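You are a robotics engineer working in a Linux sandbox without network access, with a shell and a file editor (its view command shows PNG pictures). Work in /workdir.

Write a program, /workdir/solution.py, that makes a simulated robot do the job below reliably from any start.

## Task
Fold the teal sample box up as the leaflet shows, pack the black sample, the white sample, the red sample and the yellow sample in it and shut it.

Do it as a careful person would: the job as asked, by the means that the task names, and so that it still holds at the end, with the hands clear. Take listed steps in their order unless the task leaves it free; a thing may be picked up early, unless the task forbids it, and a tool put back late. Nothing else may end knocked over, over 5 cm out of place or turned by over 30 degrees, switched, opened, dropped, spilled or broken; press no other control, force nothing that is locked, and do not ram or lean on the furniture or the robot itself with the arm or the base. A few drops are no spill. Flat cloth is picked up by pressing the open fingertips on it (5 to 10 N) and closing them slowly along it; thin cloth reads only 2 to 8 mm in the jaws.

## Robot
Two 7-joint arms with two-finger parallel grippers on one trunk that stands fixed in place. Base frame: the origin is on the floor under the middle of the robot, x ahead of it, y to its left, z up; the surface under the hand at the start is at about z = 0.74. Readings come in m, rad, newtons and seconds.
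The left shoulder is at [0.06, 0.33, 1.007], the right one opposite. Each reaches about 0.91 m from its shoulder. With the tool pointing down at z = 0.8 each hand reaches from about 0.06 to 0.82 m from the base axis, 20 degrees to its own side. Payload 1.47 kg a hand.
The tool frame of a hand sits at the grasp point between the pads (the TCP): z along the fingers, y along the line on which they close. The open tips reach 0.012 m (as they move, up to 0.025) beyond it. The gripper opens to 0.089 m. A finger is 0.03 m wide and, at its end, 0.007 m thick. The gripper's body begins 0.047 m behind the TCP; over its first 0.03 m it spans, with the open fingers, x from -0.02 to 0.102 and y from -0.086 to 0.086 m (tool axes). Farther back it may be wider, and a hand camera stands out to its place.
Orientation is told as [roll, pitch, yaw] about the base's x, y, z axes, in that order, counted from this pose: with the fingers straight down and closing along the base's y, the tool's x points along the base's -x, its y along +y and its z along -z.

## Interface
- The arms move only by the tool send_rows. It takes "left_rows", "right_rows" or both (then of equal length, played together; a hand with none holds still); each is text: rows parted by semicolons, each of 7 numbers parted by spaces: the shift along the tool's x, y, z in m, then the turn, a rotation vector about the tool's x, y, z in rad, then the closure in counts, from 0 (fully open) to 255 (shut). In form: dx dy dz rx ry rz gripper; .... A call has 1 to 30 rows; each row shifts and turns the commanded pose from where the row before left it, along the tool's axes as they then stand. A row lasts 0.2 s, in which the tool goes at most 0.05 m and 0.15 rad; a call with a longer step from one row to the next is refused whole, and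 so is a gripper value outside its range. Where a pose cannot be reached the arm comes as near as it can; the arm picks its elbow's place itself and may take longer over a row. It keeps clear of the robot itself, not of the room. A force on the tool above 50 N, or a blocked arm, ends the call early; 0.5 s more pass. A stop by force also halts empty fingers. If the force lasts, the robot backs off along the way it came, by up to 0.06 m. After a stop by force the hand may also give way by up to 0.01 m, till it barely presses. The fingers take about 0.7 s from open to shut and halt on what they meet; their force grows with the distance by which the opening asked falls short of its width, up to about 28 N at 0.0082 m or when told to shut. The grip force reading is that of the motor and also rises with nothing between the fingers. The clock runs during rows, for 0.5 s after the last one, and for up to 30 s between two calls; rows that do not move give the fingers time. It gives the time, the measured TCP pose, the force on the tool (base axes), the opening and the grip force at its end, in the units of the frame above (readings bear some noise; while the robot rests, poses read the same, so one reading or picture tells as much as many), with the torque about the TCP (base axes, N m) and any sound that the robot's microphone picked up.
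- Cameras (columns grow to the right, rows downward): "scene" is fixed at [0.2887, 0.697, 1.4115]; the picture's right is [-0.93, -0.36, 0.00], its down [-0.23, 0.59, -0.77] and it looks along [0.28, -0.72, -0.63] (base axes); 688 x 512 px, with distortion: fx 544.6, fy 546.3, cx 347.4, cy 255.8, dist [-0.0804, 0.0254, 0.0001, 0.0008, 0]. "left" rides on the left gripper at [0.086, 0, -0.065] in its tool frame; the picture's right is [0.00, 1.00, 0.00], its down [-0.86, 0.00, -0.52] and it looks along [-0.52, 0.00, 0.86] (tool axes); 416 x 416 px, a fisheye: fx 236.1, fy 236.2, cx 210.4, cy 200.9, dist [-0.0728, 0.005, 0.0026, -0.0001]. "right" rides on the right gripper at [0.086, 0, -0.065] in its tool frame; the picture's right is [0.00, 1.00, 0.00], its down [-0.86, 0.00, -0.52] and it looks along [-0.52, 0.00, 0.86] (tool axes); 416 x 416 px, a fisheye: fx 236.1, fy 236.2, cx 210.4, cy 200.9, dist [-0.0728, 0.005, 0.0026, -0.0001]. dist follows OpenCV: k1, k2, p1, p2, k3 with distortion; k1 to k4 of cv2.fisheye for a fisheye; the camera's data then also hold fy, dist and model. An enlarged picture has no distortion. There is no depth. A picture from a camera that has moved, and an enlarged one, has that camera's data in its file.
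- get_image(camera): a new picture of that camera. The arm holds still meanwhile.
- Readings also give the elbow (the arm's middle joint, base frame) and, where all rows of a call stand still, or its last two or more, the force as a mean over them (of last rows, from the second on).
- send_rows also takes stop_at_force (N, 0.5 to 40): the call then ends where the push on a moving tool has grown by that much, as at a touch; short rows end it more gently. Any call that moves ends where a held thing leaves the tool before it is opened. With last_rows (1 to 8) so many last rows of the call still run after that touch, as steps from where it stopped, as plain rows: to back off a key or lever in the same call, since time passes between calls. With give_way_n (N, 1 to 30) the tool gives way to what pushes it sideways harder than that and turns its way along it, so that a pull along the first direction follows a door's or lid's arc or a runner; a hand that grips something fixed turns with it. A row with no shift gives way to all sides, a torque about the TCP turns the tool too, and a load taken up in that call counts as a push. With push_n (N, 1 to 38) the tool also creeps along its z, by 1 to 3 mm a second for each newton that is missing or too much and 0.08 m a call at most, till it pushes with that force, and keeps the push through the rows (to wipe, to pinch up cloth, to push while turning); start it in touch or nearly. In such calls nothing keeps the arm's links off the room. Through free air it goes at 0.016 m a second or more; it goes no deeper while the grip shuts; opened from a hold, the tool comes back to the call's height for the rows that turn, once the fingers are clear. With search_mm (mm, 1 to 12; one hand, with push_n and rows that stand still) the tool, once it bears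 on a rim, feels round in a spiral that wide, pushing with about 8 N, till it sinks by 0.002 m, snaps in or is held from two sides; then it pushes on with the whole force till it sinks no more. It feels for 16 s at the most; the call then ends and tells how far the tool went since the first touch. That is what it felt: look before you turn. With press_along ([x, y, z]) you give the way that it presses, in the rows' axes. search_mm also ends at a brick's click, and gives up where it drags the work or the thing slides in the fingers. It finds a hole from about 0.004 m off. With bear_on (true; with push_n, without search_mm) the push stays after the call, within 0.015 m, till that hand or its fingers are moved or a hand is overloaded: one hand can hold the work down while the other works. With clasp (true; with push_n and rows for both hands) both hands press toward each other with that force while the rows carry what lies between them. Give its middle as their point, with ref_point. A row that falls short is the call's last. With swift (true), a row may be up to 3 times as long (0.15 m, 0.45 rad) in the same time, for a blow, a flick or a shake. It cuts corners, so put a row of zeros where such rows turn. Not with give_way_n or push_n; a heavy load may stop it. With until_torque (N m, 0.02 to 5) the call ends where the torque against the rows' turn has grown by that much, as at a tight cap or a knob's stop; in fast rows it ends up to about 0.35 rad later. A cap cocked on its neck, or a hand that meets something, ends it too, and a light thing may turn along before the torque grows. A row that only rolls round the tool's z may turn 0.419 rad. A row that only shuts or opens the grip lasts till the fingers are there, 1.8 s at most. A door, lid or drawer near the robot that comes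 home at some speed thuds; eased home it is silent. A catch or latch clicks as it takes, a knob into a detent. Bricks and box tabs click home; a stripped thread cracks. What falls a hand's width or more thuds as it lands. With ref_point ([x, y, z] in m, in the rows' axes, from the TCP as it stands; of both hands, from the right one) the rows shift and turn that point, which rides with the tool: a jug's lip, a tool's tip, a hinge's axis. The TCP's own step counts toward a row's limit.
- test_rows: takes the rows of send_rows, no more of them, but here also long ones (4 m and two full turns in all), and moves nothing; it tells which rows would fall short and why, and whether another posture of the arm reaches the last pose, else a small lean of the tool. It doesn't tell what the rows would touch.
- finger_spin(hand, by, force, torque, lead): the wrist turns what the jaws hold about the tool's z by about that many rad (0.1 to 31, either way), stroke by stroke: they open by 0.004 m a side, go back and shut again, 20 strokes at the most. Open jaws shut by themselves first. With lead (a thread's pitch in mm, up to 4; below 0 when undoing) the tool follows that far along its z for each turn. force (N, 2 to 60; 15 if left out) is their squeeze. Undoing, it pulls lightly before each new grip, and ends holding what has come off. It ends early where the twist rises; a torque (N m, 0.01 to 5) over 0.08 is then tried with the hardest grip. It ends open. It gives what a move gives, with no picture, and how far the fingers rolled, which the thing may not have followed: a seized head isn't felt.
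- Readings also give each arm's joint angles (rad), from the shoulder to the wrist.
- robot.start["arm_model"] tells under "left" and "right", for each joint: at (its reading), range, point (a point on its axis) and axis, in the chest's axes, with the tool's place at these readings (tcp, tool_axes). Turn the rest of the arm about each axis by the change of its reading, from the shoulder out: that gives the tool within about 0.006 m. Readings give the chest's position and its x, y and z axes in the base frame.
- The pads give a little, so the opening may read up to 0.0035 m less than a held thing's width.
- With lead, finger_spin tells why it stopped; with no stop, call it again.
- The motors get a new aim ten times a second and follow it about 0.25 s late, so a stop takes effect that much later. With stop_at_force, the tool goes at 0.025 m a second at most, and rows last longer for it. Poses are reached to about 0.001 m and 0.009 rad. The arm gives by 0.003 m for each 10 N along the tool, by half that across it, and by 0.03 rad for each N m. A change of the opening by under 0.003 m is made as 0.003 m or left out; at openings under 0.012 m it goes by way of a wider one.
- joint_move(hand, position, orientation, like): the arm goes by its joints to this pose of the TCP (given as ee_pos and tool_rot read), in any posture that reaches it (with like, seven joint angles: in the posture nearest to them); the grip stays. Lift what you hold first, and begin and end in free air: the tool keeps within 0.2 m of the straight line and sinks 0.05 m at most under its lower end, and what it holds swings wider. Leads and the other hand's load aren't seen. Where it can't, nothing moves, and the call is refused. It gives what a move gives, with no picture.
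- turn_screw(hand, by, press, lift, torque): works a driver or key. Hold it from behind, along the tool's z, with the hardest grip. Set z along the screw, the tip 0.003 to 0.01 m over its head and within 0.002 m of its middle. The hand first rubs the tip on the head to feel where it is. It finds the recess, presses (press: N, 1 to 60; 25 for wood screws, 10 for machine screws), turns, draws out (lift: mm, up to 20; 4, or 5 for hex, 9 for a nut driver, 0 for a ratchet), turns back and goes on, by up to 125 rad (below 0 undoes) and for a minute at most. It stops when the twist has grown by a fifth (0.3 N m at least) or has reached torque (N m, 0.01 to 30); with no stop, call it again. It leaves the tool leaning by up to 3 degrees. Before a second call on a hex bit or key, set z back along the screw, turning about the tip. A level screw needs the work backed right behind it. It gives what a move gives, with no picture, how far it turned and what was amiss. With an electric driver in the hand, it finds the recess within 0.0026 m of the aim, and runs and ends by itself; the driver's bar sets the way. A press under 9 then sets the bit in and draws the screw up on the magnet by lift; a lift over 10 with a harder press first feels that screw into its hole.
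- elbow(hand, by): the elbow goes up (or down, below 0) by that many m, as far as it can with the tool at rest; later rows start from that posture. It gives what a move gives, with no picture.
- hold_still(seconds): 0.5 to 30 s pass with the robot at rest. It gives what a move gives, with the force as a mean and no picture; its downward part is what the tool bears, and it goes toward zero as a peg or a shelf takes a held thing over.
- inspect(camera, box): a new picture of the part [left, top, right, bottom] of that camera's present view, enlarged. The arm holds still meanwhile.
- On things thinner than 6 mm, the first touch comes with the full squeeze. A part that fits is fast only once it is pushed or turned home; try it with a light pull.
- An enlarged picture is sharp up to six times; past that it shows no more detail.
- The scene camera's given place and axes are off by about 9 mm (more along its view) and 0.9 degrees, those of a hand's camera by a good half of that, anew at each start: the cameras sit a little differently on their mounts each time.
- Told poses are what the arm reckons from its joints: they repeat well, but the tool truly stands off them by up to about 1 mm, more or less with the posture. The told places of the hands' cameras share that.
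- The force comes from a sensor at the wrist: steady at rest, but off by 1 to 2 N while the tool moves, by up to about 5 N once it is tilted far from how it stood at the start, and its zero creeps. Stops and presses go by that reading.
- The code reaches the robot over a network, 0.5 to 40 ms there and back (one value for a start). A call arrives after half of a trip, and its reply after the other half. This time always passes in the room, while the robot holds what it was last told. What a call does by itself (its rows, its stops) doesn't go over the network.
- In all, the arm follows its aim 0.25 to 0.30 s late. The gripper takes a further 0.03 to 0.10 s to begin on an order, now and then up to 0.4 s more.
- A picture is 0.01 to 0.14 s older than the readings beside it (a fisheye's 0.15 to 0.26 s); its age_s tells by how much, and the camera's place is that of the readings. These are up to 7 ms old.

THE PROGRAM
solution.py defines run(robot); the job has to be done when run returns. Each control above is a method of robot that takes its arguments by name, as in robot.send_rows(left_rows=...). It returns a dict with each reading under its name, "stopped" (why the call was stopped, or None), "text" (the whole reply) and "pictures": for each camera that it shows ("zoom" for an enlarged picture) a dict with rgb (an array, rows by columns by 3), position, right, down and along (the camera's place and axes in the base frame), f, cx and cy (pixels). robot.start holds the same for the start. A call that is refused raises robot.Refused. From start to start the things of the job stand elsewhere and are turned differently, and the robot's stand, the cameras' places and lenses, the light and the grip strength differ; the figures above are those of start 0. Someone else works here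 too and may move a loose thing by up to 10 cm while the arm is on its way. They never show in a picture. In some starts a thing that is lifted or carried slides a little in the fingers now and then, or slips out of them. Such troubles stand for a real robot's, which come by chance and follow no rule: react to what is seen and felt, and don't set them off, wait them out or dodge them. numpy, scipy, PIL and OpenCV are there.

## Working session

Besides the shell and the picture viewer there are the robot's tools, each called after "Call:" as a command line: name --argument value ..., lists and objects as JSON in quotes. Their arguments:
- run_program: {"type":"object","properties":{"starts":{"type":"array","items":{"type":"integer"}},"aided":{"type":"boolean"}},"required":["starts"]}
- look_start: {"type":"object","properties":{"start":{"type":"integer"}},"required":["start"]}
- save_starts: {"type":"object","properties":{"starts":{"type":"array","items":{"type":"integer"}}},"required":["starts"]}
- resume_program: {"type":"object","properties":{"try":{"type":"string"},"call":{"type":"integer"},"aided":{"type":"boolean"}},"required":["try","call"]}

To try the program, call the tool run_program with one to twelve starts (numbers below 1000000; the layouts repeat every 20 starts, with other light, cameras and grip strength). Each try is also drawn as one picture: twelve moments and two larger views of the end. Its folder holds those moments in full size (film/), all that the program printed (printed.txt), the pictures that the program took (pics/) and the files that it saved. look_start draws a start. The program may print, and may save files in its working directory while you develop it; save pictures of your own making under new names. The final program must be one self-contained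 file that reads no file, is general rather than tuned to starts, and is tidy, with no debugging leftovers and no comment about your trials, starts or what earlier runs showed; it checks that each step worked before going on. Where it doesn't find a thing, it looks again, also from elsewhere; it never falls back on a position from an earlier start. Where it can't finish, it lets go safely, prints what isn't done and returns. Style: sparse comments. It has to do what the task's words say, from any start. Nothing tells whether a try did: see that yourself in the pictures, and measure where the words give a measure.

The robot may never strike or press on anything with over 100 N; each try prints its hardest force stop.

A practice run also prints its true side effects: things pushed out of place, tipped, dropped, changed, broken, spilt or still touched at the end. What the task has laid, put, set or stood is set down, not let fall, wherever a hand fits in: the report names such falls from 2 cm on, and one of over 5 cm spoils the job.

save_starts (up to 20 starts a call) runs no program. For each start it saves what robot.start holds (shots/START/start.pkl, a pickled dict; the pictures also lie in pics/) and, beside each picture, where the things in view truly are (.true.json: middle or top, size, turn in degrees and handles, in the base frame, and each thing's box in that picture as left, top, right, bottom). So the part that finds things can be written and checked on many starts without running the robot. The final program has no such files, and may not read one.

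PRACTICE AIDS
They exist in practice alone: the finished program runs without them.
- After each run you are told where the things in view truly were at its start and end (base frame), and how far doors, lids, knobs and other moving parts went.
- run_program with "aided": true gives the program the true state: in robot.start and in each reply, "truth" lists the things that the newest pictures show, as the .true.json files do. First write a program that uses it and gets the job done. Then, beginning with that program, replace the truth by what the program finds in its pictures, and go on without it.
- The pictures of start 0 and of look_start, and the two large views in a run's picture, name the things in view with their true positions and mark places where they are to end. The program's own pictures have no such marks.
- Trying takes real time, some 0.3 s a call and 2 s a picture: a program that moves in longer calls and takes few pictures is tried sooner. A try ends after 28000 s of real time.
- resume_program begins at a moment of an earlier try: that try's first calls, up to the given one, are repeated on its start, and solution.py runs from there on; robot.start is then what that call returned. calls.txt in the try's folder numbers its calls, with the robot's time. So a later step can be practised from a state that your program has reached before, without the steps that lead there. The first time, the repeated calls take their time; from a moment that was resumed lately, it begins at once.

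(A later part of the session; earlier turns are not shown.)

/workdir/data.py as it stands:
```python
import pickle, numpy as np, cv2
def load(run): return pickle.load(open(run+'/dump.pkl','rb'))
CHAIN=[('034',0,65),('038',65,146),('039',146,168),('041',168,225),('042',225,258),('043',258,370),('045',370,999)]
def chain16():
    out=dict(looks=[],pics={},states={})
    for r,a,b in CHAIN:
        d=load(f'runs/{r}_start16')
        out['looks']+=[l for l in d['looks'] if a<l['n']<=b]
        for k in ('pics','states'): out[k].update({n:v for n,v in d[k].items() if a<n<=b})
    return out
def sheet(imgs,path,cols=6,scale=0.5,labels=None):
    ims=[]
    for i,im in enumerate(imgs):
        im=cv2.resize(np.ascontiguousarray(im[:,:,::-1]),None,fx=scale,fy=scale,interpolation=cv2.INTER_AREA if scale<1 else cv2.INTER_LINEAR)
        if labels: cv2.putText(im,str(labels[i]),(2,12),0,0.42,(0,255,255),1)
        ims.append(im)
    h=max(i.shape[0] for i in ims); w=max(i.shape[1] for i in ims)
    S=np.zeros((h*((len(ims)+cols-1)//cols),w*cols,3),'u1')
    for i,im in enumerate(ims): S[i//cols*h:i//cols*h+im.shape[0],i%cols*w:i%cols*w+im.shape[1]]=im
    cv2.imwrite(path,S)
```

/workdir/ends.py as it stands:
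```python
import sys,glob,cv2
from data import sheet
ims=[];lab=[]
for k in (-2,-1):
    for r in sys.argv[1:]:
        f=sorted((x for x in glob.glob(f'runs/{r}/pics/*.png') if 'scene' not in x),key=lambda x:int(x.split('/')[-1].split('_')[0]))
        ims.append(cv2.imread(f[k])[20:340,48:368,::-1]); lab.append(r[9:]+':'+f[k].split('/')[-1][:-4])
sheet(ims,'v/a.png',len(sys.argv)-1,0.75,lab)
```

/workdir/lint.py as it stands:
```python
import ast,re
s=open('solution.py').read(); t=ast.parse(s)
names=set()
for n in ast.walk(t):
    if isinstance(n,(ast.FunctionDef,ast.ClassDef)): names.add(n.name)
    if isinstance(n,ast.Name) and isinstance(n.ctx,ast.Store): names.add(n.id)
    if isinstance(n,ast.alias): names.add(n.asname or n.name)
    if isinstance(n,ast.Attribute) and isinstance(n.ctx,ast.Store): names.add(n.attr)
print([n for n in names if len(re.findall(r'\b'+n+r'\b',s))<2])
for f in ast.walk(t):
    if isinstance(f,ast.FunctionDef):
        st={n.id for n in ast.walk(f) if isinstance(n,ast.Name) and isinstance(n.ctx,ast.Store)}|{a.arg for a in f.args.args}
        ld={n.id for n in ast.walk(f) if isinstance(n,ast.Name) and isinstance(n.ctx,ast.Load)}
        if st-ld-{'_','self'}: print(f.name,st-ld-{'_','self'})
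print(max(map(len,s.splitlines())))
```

Call:
run_program --starts '[256,241,244,253,255]'

```text
start 256: the program ran to its end; ended at 1394 s after 707 calls; force stops 0; side effects: none; picture: runs/081_start256/film.png
truly, at the start (base frame, m): teal sample box middle [0.457, 0.032, 0.741], turned 14.0 degrees; black sample middle [0.399, 0.427, 0.761], turned -94.0 degrees; teal sample box inside top [0.456, 0.033, 0.743], turned 14.0 degrees; white sample middle [0.495, 0.421, 0.761], turned -94.0 degrees; red sample middle [0.667, -0.288, 0.761], turned 105.0 degrees; yellow sample middle [0.574, -0.314, 0.761], turned 105.0 degrees; teal sample box right lid wing middle [0.506, 0.249, 0.741], turned to 0.0 degrees (shut 90.0, open 0.0); teal sample box lid middle [0.409, 0.222, 0.741], turned to 0.0 degrees (shut 90.0, open 0.0); teal sample box lid flap middle [0.387, 0.31, 0.741], turned to 0.0 degrees (shut 90.0, open 0.0); teal sample box right back ear middle [0.54, 0.155, 0.741], turned to 0.0 degrees (shut 90.0, open 0.0); teal sample box back wall middle [0.432, 0.129, 0.741], turned to -0.0 degrees (shut 90.0, open 0.0); parts board middle [0.447, 0.424, 0.746], turned -94.0 degrees; teal sample box left lid wing middle [0.311, 0.201, 0.741], turned to 0.0 degrees (shut 90.0, open 0.0); teal sample box inner wall middle [0.494, -0.119, 0.741], turned to 0.0 degrees (shut 90.0, open 0.0); teal sample box wall top middle [0.487, -0.093, 0.741], turned to -0.0 degrees (shut 90.0, open 0.0); teal sample box left front ear middle [0.374, -0.095, 0.741], turned to -0.0 degrees (shut 90.0, open 0.0)
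truly, at the end (base frame, m): teal sample box middle [0.417, -0.061, 0.741], turned 0.0 degrees; black sample middle [0.457, -0.025, 0.752], turned 0.0 degrees; teal sample box inside top [0.417, -0.059, 0.743], turned 0.0 degrees; white sample middle [0.379, -0.029, 0.752], turned -179.0 degrees; parts board middle [0.447, 0.424, 0.746], turned -94.0 degrees; parts board middle [0.621, -0.301, 0.746], turned 105.0 degrees; teal sample box wall top middle [0.417, -0.134, 0.79], turned to 87.9 degrees (shut 90.0, open 0.0); teal sample box front wall middle [0.417, -0.138, 0.766], turned to 89.4 degrees (shut 90.0, open 0.0); teal sample box lid flap middle [0.417, -0.126, 0.771], turned to 87.6 degrees (shut 90.0, open 0.0); teal sample box inner wall middle [0.417, -0.13, 0.766], turned to 91.3 degrees (shut 90.0, open 0.0); teal sample box lid middle [0.417, -0.054, 0.79], turned to 91.9 degrees (shut 90.0, open 0.0); teal sample box right lid wing middle [0.497, -0.057, 0.772], turned to 96.2 degrees (shut 90.0, open 0.0); teal sample box right side middle [0.504, -0.06, 0.766], turned to 89.6 degrees (shut 90.0, open 0.0); teal sample box left lid wing middle [0.336, -0.057, 0.772], turned to 93.8 degrees (shut 90.0, open 0.0); teal sample box left side middle [0.33, -0.061, 0.766], turned to 89.1 degrees (shut 90.0, open 0.0)
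truly, parts that move: teal sample box right lid wing turns from 90 (shut) to 0 (open) degrees: 0 at the start, 0 to 161.4 on the way, 96.2 at the end; teal sample box lid turns from 90 (shut) to 0 (open) degrees: 0 at the start, 0 to 91.9 on the way, 91.9 at the end; teal sample box lid flap turns from 90 (shut) to 0 (open) degrees: 0 at the start, 0 to 105.1 on the way, 87.6 at the end; teal sample box right back ear turns from 90 (shut) to 0 (open) degrees: 0 at the start, -40.3 to 154.3 on the way, 89.4 at the end; teal sample box back wall turns from 90 (shut) to 0 (open) degrees: -0 at the start, -0 to 90.5 on the way, 87.5 at the end; teal sample box left lid wing turns from 90 (shut) to 0 (open) degrees: 0 at the start, 0 to 157.4 on the way, 93.8 at the end; teal sample box inner wall turns from 90 (shut) to 0 (open) degrees: 0 at the start, 0 to 109.3 on the way, 91.3 at the end; teal sample box wall top turns from 90 (shut) to 0 (open) degrees: -0 at the start, -0 to 97.6 on the way, 87.9 at the end
Trying packing the black sample again: a sample slipped out of the fingers.
The box is folded, packed and shut.

start 241: the program ran to its end; ended at 1172 s after 592 calls; force stops 0; side effects: none; picture: runs/081_start241/film.png
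truly, at the start (base frame, m): teal sample box middle [0.588, -0.136, 0.741], turned 7.0 degrees; black sample middle [0.697, 0.398, 0.761], turned 151.0 degrees; teal sample box inside top [0.588, -0.134, 0.743], turned 7.0 degrees; white sample middle [0.651, 0.314, 0.761], turned 151.0 degrees; red sample middle [0.76, -0.378, 0.761], turned 123.0 degrees; yellow sample middle [0.679, -0.429, 0.761], turned 123.0 degrees; teal sample box left lid wing middle [0.465, 0.05, 0.741], turned to 0.0 degrees (shut 90.0, open 0.0); teal sample box lid flap middle [0.554, 0.149, 0.741], turned to 0.0 degrees (shut 90.0, open 0.0); teal sample box lid middle [0.565, 0.059, 0.741], turned to 0.0 degrees (shut 90.0, open 0.0); teal sample box left back ear middle [0.466, -0.05, 0.741], turned to 0.0 degrees (shut 90.0, open 0.0); teal sample box back wall middle [0.576, -0.036, 0.741], turned to -0.0 degrees (shut 90.0, open 0.0); teal sample box right lid wing middle [0.664, 0.074, 0.741], turned to 0.0 degrees (shut 90.0, open 0.0); teal sample box left side middle [0.478, -0.149, 0.741], turned to 0.0 degrees (shut 90.0, open 0.0); teal sample box right back ear middle [0.686, -0.023, 0.741], turned to 0.0 degrees (shut 90.0, open 0.0); parts board middle [0.674, 0.356, 0.746], turned 151.0 degrees; teal sample box right side middle [0.698, -0.123, 0.741], turned to 0.0 degrees (shut 90.0, open 0.0)
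truly, at the end (base frame, m): teal sample box middle [0.516, -0.06, 0.741], turned 0.0 degrees; black sample middle [0.558, -0.025, 0.752], turned 0.0 degrees; teal sample box inside top [0.516, -0.058, 0.743], turned 0.0 degrees; white sample middle [0.476, -0.028, 0.752], turned -1.0 degrees; teal sample box wall top middle [0.515, -0.133, 0.79], turned to 87.7 degrees (shut 90.0, open 0.0); parts board middle [0.674, 0.356, 0.746], turned 151.0 degrees; teal sample box front wall middle [0.515, -0.137, 0.766], turned to 89.4 degrees (shut 90.0, open 0.0); teal sample box lid flap middle [0.515, -0.125, 0.772], turned to 88.1 degrees (shut 90.0, open 0.0); teal sample box inner wall middle [0.515, -0.13, 0.766], turned to 91.5 degrees (shut 90.0, open 0.0); parts board middle [0.72, -0.403, 0.746], turned 123.0 degrees; teal sample box lid middle [0.516, -0.053, 0.79], turned to 91.5 degrees (shut 90.0, open 0.0); teal sample box left lid wing middle [0.435, -0.056, 0.772], turned to 92.5 degrees (shut 90.0, open 0.0); teal sample box left side middle [0.429, -0.059, 0.766], turned to 89.1 degrees (shut 90.0, open 0.0); teal sample box right lid wing middle [0.597, -0.057, 0.772], turned to 94.0 degrees (shut 90.0, open 0.0)
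truly, parts that move: teal sample box left lid wing turns from 90 (shut) to 0 (open) degrees: 0 at the start, 0 to 154.9 on the way, 92.5 at the end; teal sample box lid flap turns from 90 (shut) to 0 (open) degrees: 0 at the start, 0 to 105.5 on the way, 88.1 at the end; teal sample box lid turns from 90 (shut) to 0 (open) degrees: 0 at the start, -0.1 to 91.5 on the way, 91.5 at the end; teal sample box left back ear turns from 90 (shut) to 0 (open) degrees: 0 at the start, -30 to 157.8 on the way, 89.4 at the end; teal sample box back wall turns from 90 (shut) to 0 (open) degrees: -0 at the start, -0.1 to 90.5 on the way, 87.7 at the end; teal sample box right lid wing turns from 90 (shut) to 0 (open) degrees: 0 at the start, 0 to 160.5 on the way, 94 at the end; teal sample box left side turns from 90 (shut) to 0 (open) degrees: 0 at the start, 0 to 147.2 on the way, 89.1 at the end; teal sample box right back ear turns from 90 (shut) to 0 (open) degrees: 0 at the start, -48.1 to 156.9 on the way, 89.4 at the end
The box is folded, packed and shut.

start 244: the program ran to its end; ended at 1176 s after 611 calls; force stops 0; side effects: none; picture: runs/081_start244/film.png
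truly, at the start (base frame, m): teal sample box middle [0.553, -0.038, 0.741], turned -18.0 degrees; black sample middle [0.7, 0.467, 0.761], turned 159.0 degrees; teal sample box inside top [0.554, -0.037, 0.743], turned -18.0 degrees; white sample middle [0.665, 0.378, 0.761], turned 159.0 degrees; red sample middle [0.576, -0.429, 0.761], turned -45.0 degrees; yellow sample middle [0.644, -0.361, 0.761], turned -45.0 degrees; teal sample box left front ear middle [0.416, -0.101, 0.741], turned to -0.0 degrees (shut 90.0, open 0.0); teal sample box wall top middle [0.513, -0.16, 0.741], turned to -0.0 degrees (shut 90.0, open 0.0); teal sample box inner wall middle [0.505, -0.186, 0.741], turned to 0.0 degrees (shut 90.0, open 0.0); teal sample box front wall middle [0.522, -0.134, 0.741], turned to -0.0 degrees (shut 90.0, open 0.0); teal sample box left back ear middle [0.48, 0.091, 0.741], turned to 0.0 degrees (shut 90.0, open 0.0); teal sample box left lid wing middle [0.52, 0.182, 0.741], turned to 0.0 degrees (shut 90.0, open 0.0); teal sample box left side middle [0.448, -0.004, 0.741], turned to 0.0 degrees (shut 90.0, open 0.0); teal sample box back wall middle [0.585, 0.057, 0.741], turned to -0.0 degrees (shut 90.0, open 0.0); teal sample box lid middle [0.615, 0.148, 0.741], turned to 0.0 degrees (shut 90.0, open 0.0); teal sample box right front ear middle [0.626, -0.17, 0.741], turned to -0.0 degrees (shut 90.0, open 0.0)
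truly, at the end (base frame, m): teal sample box middle [0.516, -0.06, 0.741], turned -1.0 degrees; black sample middle [0.558, -0.021, 0.752], turned -1.0 degrees; teal sample box inside top [0.516, -0.058, 0.743], turned -1.0 degrees; white sample middle [0.48, -0.023, 0.752], turned -1.0 degrees; parts board middle [0.61, -0.395, 0.746], turned -45.0 degrees; teal sample box wall top middle [0.515, -0.134, 0.79], turned to 86.9 degrees (shut 90.0, open 0.0); parts board middle [0.683, 0.422, 0.746], turned 159.0 degrees; teal sample box front wall middle [0.515, -0.137, 0.766], turned to 89.4 degrees (shut 90.0, open 0.0); teal sample box inner wall middle [0.515, -0.13, 0.766], turned to 92.3 degrees (shut 90.0, open 0.0); teal sample box lid flap middle [0.515, -0.126, 0.77], turned to 89.5 degrees (shut 90.0, open 0.0); teal sample box lid middle [0.516, -0.055, 0.79], turned to 90.5 degrees (shut 90.0, open 0.0); teal sample box left lid wing middle [0.435, -0.056, 0.771], turned to 92.9 degrees (shut 90.0, open 0.0); teal sample box left side middle [0.429, -0.058, 0.766], turned to 89.1 degrees (shut 90.0, open 0.0); teal sample box right lid wing middle [0.597, -0.06, 0.771], turned to 94.9 degrees (shut 90.0, open 0.0); teal sample box right side middle [0.603, -0.062, 0.766], turned to 89.1 degrees (shut 90.0, open 0.0)
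truly, parts that move: teal sample box left front ear turns from 90 (shut) to 0 (open) degrees: -0 at the start, -36.7 to 156.8 on the way, 89.6 at the end; teal sample box wall top turns from 90 (shut) to 0 (open) degrees: -0 at the start, -0 to 97.7 on the way, 86.9 at the end; teal sample box inner wall turns from 90 (shut) to 0 (open) degrees: 0 at the start, 0 to 109 on the way, 92.3 at the end; teal sample box front wall turns from 90 (shut) to 0 (open) degrees: -0 at the start, -0 to 90.7 on the way, 89.4 at the end; teal sample box left back ear turns from 90 (shut) to 0 (open) degrees: 0 at the start, -36.6 to 156.8 on the way, 89.5 at the end; teal sample box left lid wing turns from 90 (shut) to 0 (open) degrees: 0 at the start, 0 to 156.8 on the way, 92.9 at the end; teal sample box left side turns from 90 (shut) to 0 (open) degrees: 0 at the start, 0 to 148.6 on the way, 89.1 at the end; teal sample box back wall turns from 90 (shut) to 0 (open) degrees: -0 at the start, -0 to 90.5 on the way, 89.4 at the end
The box is folded, packed and shut.

start 253: the program ran to its end; ended at 1209 s after 620 calls; force stops 0; side effects: none; picture: runs/081_start253/film.png
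truly, at the start (base frame, m): teal sample box middle [0.578, -0.01, 0.741], turned 21.0 degrees; black sample middle [0.694, 0.426, 0.761], turned 103.0 degrees; teal sample box inside top [0.577, -0.008, 0.743], turned 21.0 degrees; white sample middle [0.601, 0.405, 0.761], turned 103.0 degrees; red sample middle [0.597, -0.332, 0.761], turned -118.0 degrees; yellow sample middle [0.682, -0.377, 0.761], turned -118.0 degrees; teal sample box left front ear middle [0.511, -0.145, 0.741], turned to -0.0 degrees (shut 90.0, open 0.0); teal sample box left side middle [0.474, -0.049, 0.741], turned to 0.0 degrees (shut 90.0, open 0.0); teal sample box front wall middle [0.614, -0.104, 0.741], turned to -0.0 degrees (shut 90.0, open 0.0); teal sample box wall top middle [0.623, -0.13, 0.741], turned to -0.0 degrees (shut 90.0, open 0.0); teal sample box left back ear middle [0.439, 0.045, 0.741], turned to 0.0 degrees (shut 90.0, open 0.0); teal sample box inner wall middle [0.633, -0.155, 0.741], turned to 0.0 degrees (shut 90.0, open 0.0); teal sample box back wall middle [0.542, 0.084, 0.741], turned to -0.0 degrees (shut 90.0, open 0.0); parts board middle [0.639, -0.355, 0.746], turned -118.0 degrees; teal sample box left lid wing middle [0.413, 0.141, 0.741], turned to 0.0 degrees (shut 90.0, open 0.0); teal sample box right front ear middle [0.718, -0.066, 0.741], turned to -0.0 degrees (shut 90.0, open 0.0)
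truly, at the end (base frame, m): teal sample box middle [0.518, -0.059, 0.741], turned -1.0 degrees; black sample middle [0.555, -0.026, 0.752], turned -1.0 degrees; teal sample box inside top [0.518, -0.057, 0.743], turned -1.0 degrees; white sample middle [0.48, -0.024, 0.752], turned -2.0 degrees; parts board middle [0.639, -0.355, 0.746], turned -118.0 degrees; parts board middle [0.648, 0.415, 0.746], turned 103.0 degrees; teal sample box wall top middle [0.517, -0.132, 0.79], turned to 87.3 degrees (shut 90.0, open 0.0); teal sample box front wall middle [0.516, -0.135, 0.766], turned to 89.4 degrees (shut 90.0, open 0.0); teal sample box lid flap middle [0.517, -0.124, 0.771], turned to 87.5 degrees (shut 90.0, open 0.0); teal sample box inner wall middle [0.517, -0.128, 0.766], turned to 91.8 degrees (shut 90.0, open 0.0); teal sample box lid middle [0.519, -0.051, 0.79], turned to 92.0 degrees (shut 90.0, open 0.0); teal sample box left lid wing middle [0.438, -0.053, 0.772], turned to 94.0 degrees (shut 90.0, open 0.0); teal sample box left side middle [0.432, -0.056, 0.766], turned to 89.1 degrees (shut 90.0, open 0.0); teal sample box right lid wing middle [0.598, -0.057, 0.772], turned to 96.2 degrees (shut 90.0, open 0.0)
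truly, parts that move: teal sample box left front ear turns from 90 (shut) to 0 (open) degrees: -0 at the start, -41.8 to 156.2 on the way, 89.6 at the end; teal sample box left side turns from 90 (shut) to 0 (open) degrees: 0 at the start, 0 to 149.8 on the way, 89.1 at the end; teal sample box front wall turns from 90 (shut) to 0 (open) degrees: -0 at the start, -0 to 90.8 on the way, 89.4 at the end; teal sample box wall top turns from 90 (shut) to 0 (open) degrees: -0 at the start, -0 to 97.5 on the way, 87.3 at the end; teal sample box left back ear turns from 90 (shut) to 0 (open) degrees: 0 at the start, -41.7 to 158 on the way, 89.4 at the end; teal sample box inner wall turns from 90 (shut) to 0 (open) degrees: 0 at the start, 0 to 104.9 on the way, 91.8 at the end; teal sample box back wall turns from 90 (shut) to 0 (open) degrees: -0 at the start, -0.1 to 90.5 on the way, 87.4 at the end; teal sample box left lid wing turns from 90 (shut) to 0 (open) degrees: 0 at the start, 0 to 157.4 on the way, 94 at the end
The box is folded, packed and shut.

start 255: the program ran to its end; ended at 1178 s after 594 calls; force stops 0; side effects: none; picture: runs/081_start255/film.png
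truly, at the start (base frame, m): teal sample box middle [0.499, -0.054, 0.741], turned 29.0 degrees; black sample middle [0.688, 0.377, 0.761], turned 124.0 degrees; teal sample box inside top [0.498, -0.052, 0.743], turned 29.0 degrees; white sample middle [0.609, 0.323, 0.761], turned 124.0 degrees; red sample middle [0.499, -0.526, 0.761], turned 19.0 degrees; yellow sample middle [0.467, -0.436, 0.761], turned 19.0 degrees; teal sample box lid middle [0.405, 0.118, 0.741], turned to -0.0 degrees (shut 90.0, open 0.0); teal sample box back wall middle [0.451, 0.035, 0.741], turned to -0.0 degrees (shut 90.0, open 0.0); teal sample box right lid wing middle [0.491, 0.169, 0.741], turned to 0.0 degrees (shut 90.0, open 0.0); teal sample box right back ear middle [0.548, 0.087, 0.741], turned to 0.0 degrees (shut 90.0, open 0.0); teal sample box left front ear middle [0.451, -0.197, 0.741], turned to -0.0 degrees (shut 90.0, open 0.0); teal sample box lid flap middle [0.361, 0.198, 0.741], turned to 0.0 degrees (shut 90.0, open 0.0); teal sample box left lid wing middle [0.315, 0.073, 0.741], turned to 0.0 degrees (shut 90.0, open 0.0); teal sample box inner wall middle [0.574, -0.19, 0.741], turned to -0.0 degrees (shut 90.0, open 0.0); teal sample box left back ear middle [0.354, -0.019, 0.741], turned to 0.0 degrees (shut 90.0, open 0.0); teal sample box wall top middle [0.561, -0.166, 0.741], turned to -0.0 degrees (shut 90.0, open 0.0)
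truly, at the end (base frame, m): teal sample box middle [0.467, -0.06, 0.741], turned 0.0 degrees; black sample middle [0.508, -0.029, 0.752], turned 1.0 degrees; teal sample box inside top [0.467, -0.058, 0.743], turned 0.0 degrees; white sample middle [0.428, -0.029, 0.752], turned 1.0 degrees; parts board middle [0.483, -0.481, 0.746], turned 20.0 degrees; parts board middle [0.648, 0.35, 0.746], turned 124.0 degrees; teal sample box wall top middle [0.468, -0.133, 0.79], turned to 82.4 degrees (shut 90.0, open 0.0); teal sample box front wall middle [0.468, -0.136, 0.766], turned to 89.4 degrees (shut 90.0, open 0.0); teal sample box inner wall middle [0.468, -0.129, 0.767], turned to 96.7 degrees (shut 90.0, open 0.0); teal sample box lid flap middle [0.468, -0.125, 0.771], turned to 88.4 degrees (shut 90.0, open 0.0); teal sample box lid middle [0.467, -0.053, 0.79], turned to 91.3 degrees (shut 90.0, open 0.0); teal sample box left lid wing middle [0.386, -0.057, 0.772], turned to 91.6 degrees (shut 90.0, open 0.0); teal sample box left side middle [0.381, -0.06, 0.766], turned to 89.1 degrees (shut 90.0, open 0.0); teal sample box right lid wing middle [0.548, -0.056, 0.772], turned to 95.1 degrees (shut 90.0, open 0.0); teal sample box right side middle [0.554, -0.059, 0.766], turned to 89.6 degrees (shut 90.0, open 0.0)
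truly, parts that move: teal sample box lid turns from 90 (shut) to 0 (open) degrees: -0 at the start, -0.1 to 91.3 on the way, 91.3 at the end; teal sample box back wall turns from 90 (shut) to 0 (open) degrees: -0 at the start, -0 to 90.5 on the way, 88.1 at the end; teal sample box right lid wing turns from 90 (shut) to 0 (open) degrees: 0 at the start, 0 to 162.7 on the way, 95.1 at the end; teal sample box right back ear turns from 90 (shut) to 0 (open) degrees: 0 at the start, -41 to 155.6 on the way, 89.5 at the end; teal sample box left front ear turns from 90 (shut) to 0 (open) degrees: -0 at the start, -31.9 to 155.4 on the way, 89.6 at the end; teal sample box lid flap turns from 90 (shut) to 0 (open) degrees: 0 at the start, 0 to 106.6 on the way, 88.4 at the end; teal sample box left lid wing turns from 90 (shut) to 0 (open) degrees: 0 at the start, 0 to 157.5 on the way, 91.6 at the end; teal sample box inner wall turns from 90 (shut) to 0 (open) degrees: -0 at the start, -0 to 106.8 on the way, 96.7 at the end
The box is folded, packed and shut.
```

```bash
cd /workdir; cmp solution.py final_v4.py && cmp solution.py runs/081_start255/solution.py && echo "solution = v4 = last tried"; python3 ends.py 081_start256 081_start241 081_start244 081_start253 081_start255; for d in runs/076_* runs/077_* runs/078_* runs/081_*; do echo $d $(cat $d/printed.txt); done; python3 lint.py; grep -nE "open\(|truth|pickle|import |self\.note|print\(|#" solution.py | cut -c1-170
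```

```text
solution = v4 = last tried
runs/076_start206 The box is folded, packed and shut.
runs/076_start219 Trying packing the white sample again: a sample slipped out of the fingers. The box is folded, packed and shut.
runs/076_start227 The box is folded, packed and shut.
runs/076_start232 The box is folded, packed and shut.
runs/077_start203 The box is folded, packed and shut.
runs/077_start208 The box is folded, packed and shut.
runs/077_start211 The box is folded, packed and shut.
runs/077_start217 The box is folded, packed and shut.
runs/077_start218 The box is folded, packed and shut.
runs/077_start220 The box is folded, packed and shut.
runs/078_start242 The box is folded, packed and shut.
runs/078_start245 The box is folded, packed and shut.
runs/078_start249 The box is folded, packed and shut.
runs/078_start250 Trying packing the yellow sample again: a sample slipped out of the fingers. The box is folded, packed and shut.
runs/078_start254 Trying rolling the inner wall in again: the right hand cannot reach a pose. The box is folded, packed and shut.
runs/081_start241 The box is folded, packed and shut.
runs/081_start244 The box is folded, packed and shut.
runs/081_start253 The box is folded, packed and shut.
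runs/081_start255 The box is folded, packed and shut.
runs/081_start256 Trying packing the black sample again: a sample slipped out of the fingers. The box is folded, packed and shut.
['run']
157
2:from collections import namedtuple
3:from contextlib import suppress
4:from functools import partial
6:import cv2
7:import numpy as np
8:from scipy.spatial.transform import Rotation
216:            # A stop sets both hands' aims to where they stand; a hand that held the card has to press again.
546:            # The gripper's grey body, along the picture's lower border, shows the camera's colour cast.
761:    # Close to the robot the hand also leans away from it, as far as its knuckles clear the table.
1489:                print(f'Trying {name} again: {trouble}.')
1500:            print(f'Stopped: {trouble}. Not done: {", ".join(name for name, *_ in stages[done:])}.')
1504:    print('The box is folded, packed and shut.')
```

View /workdir/v/a.png

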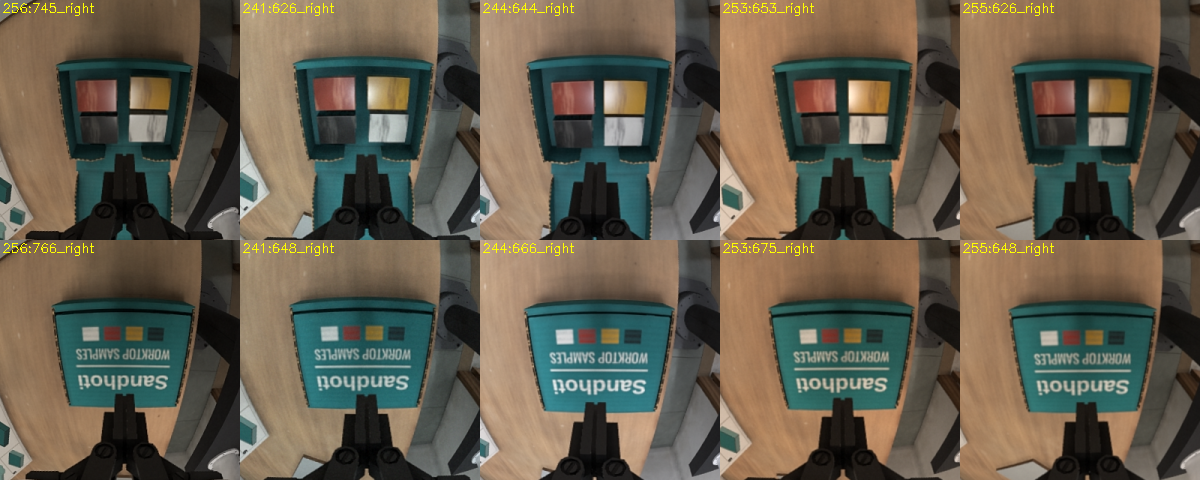

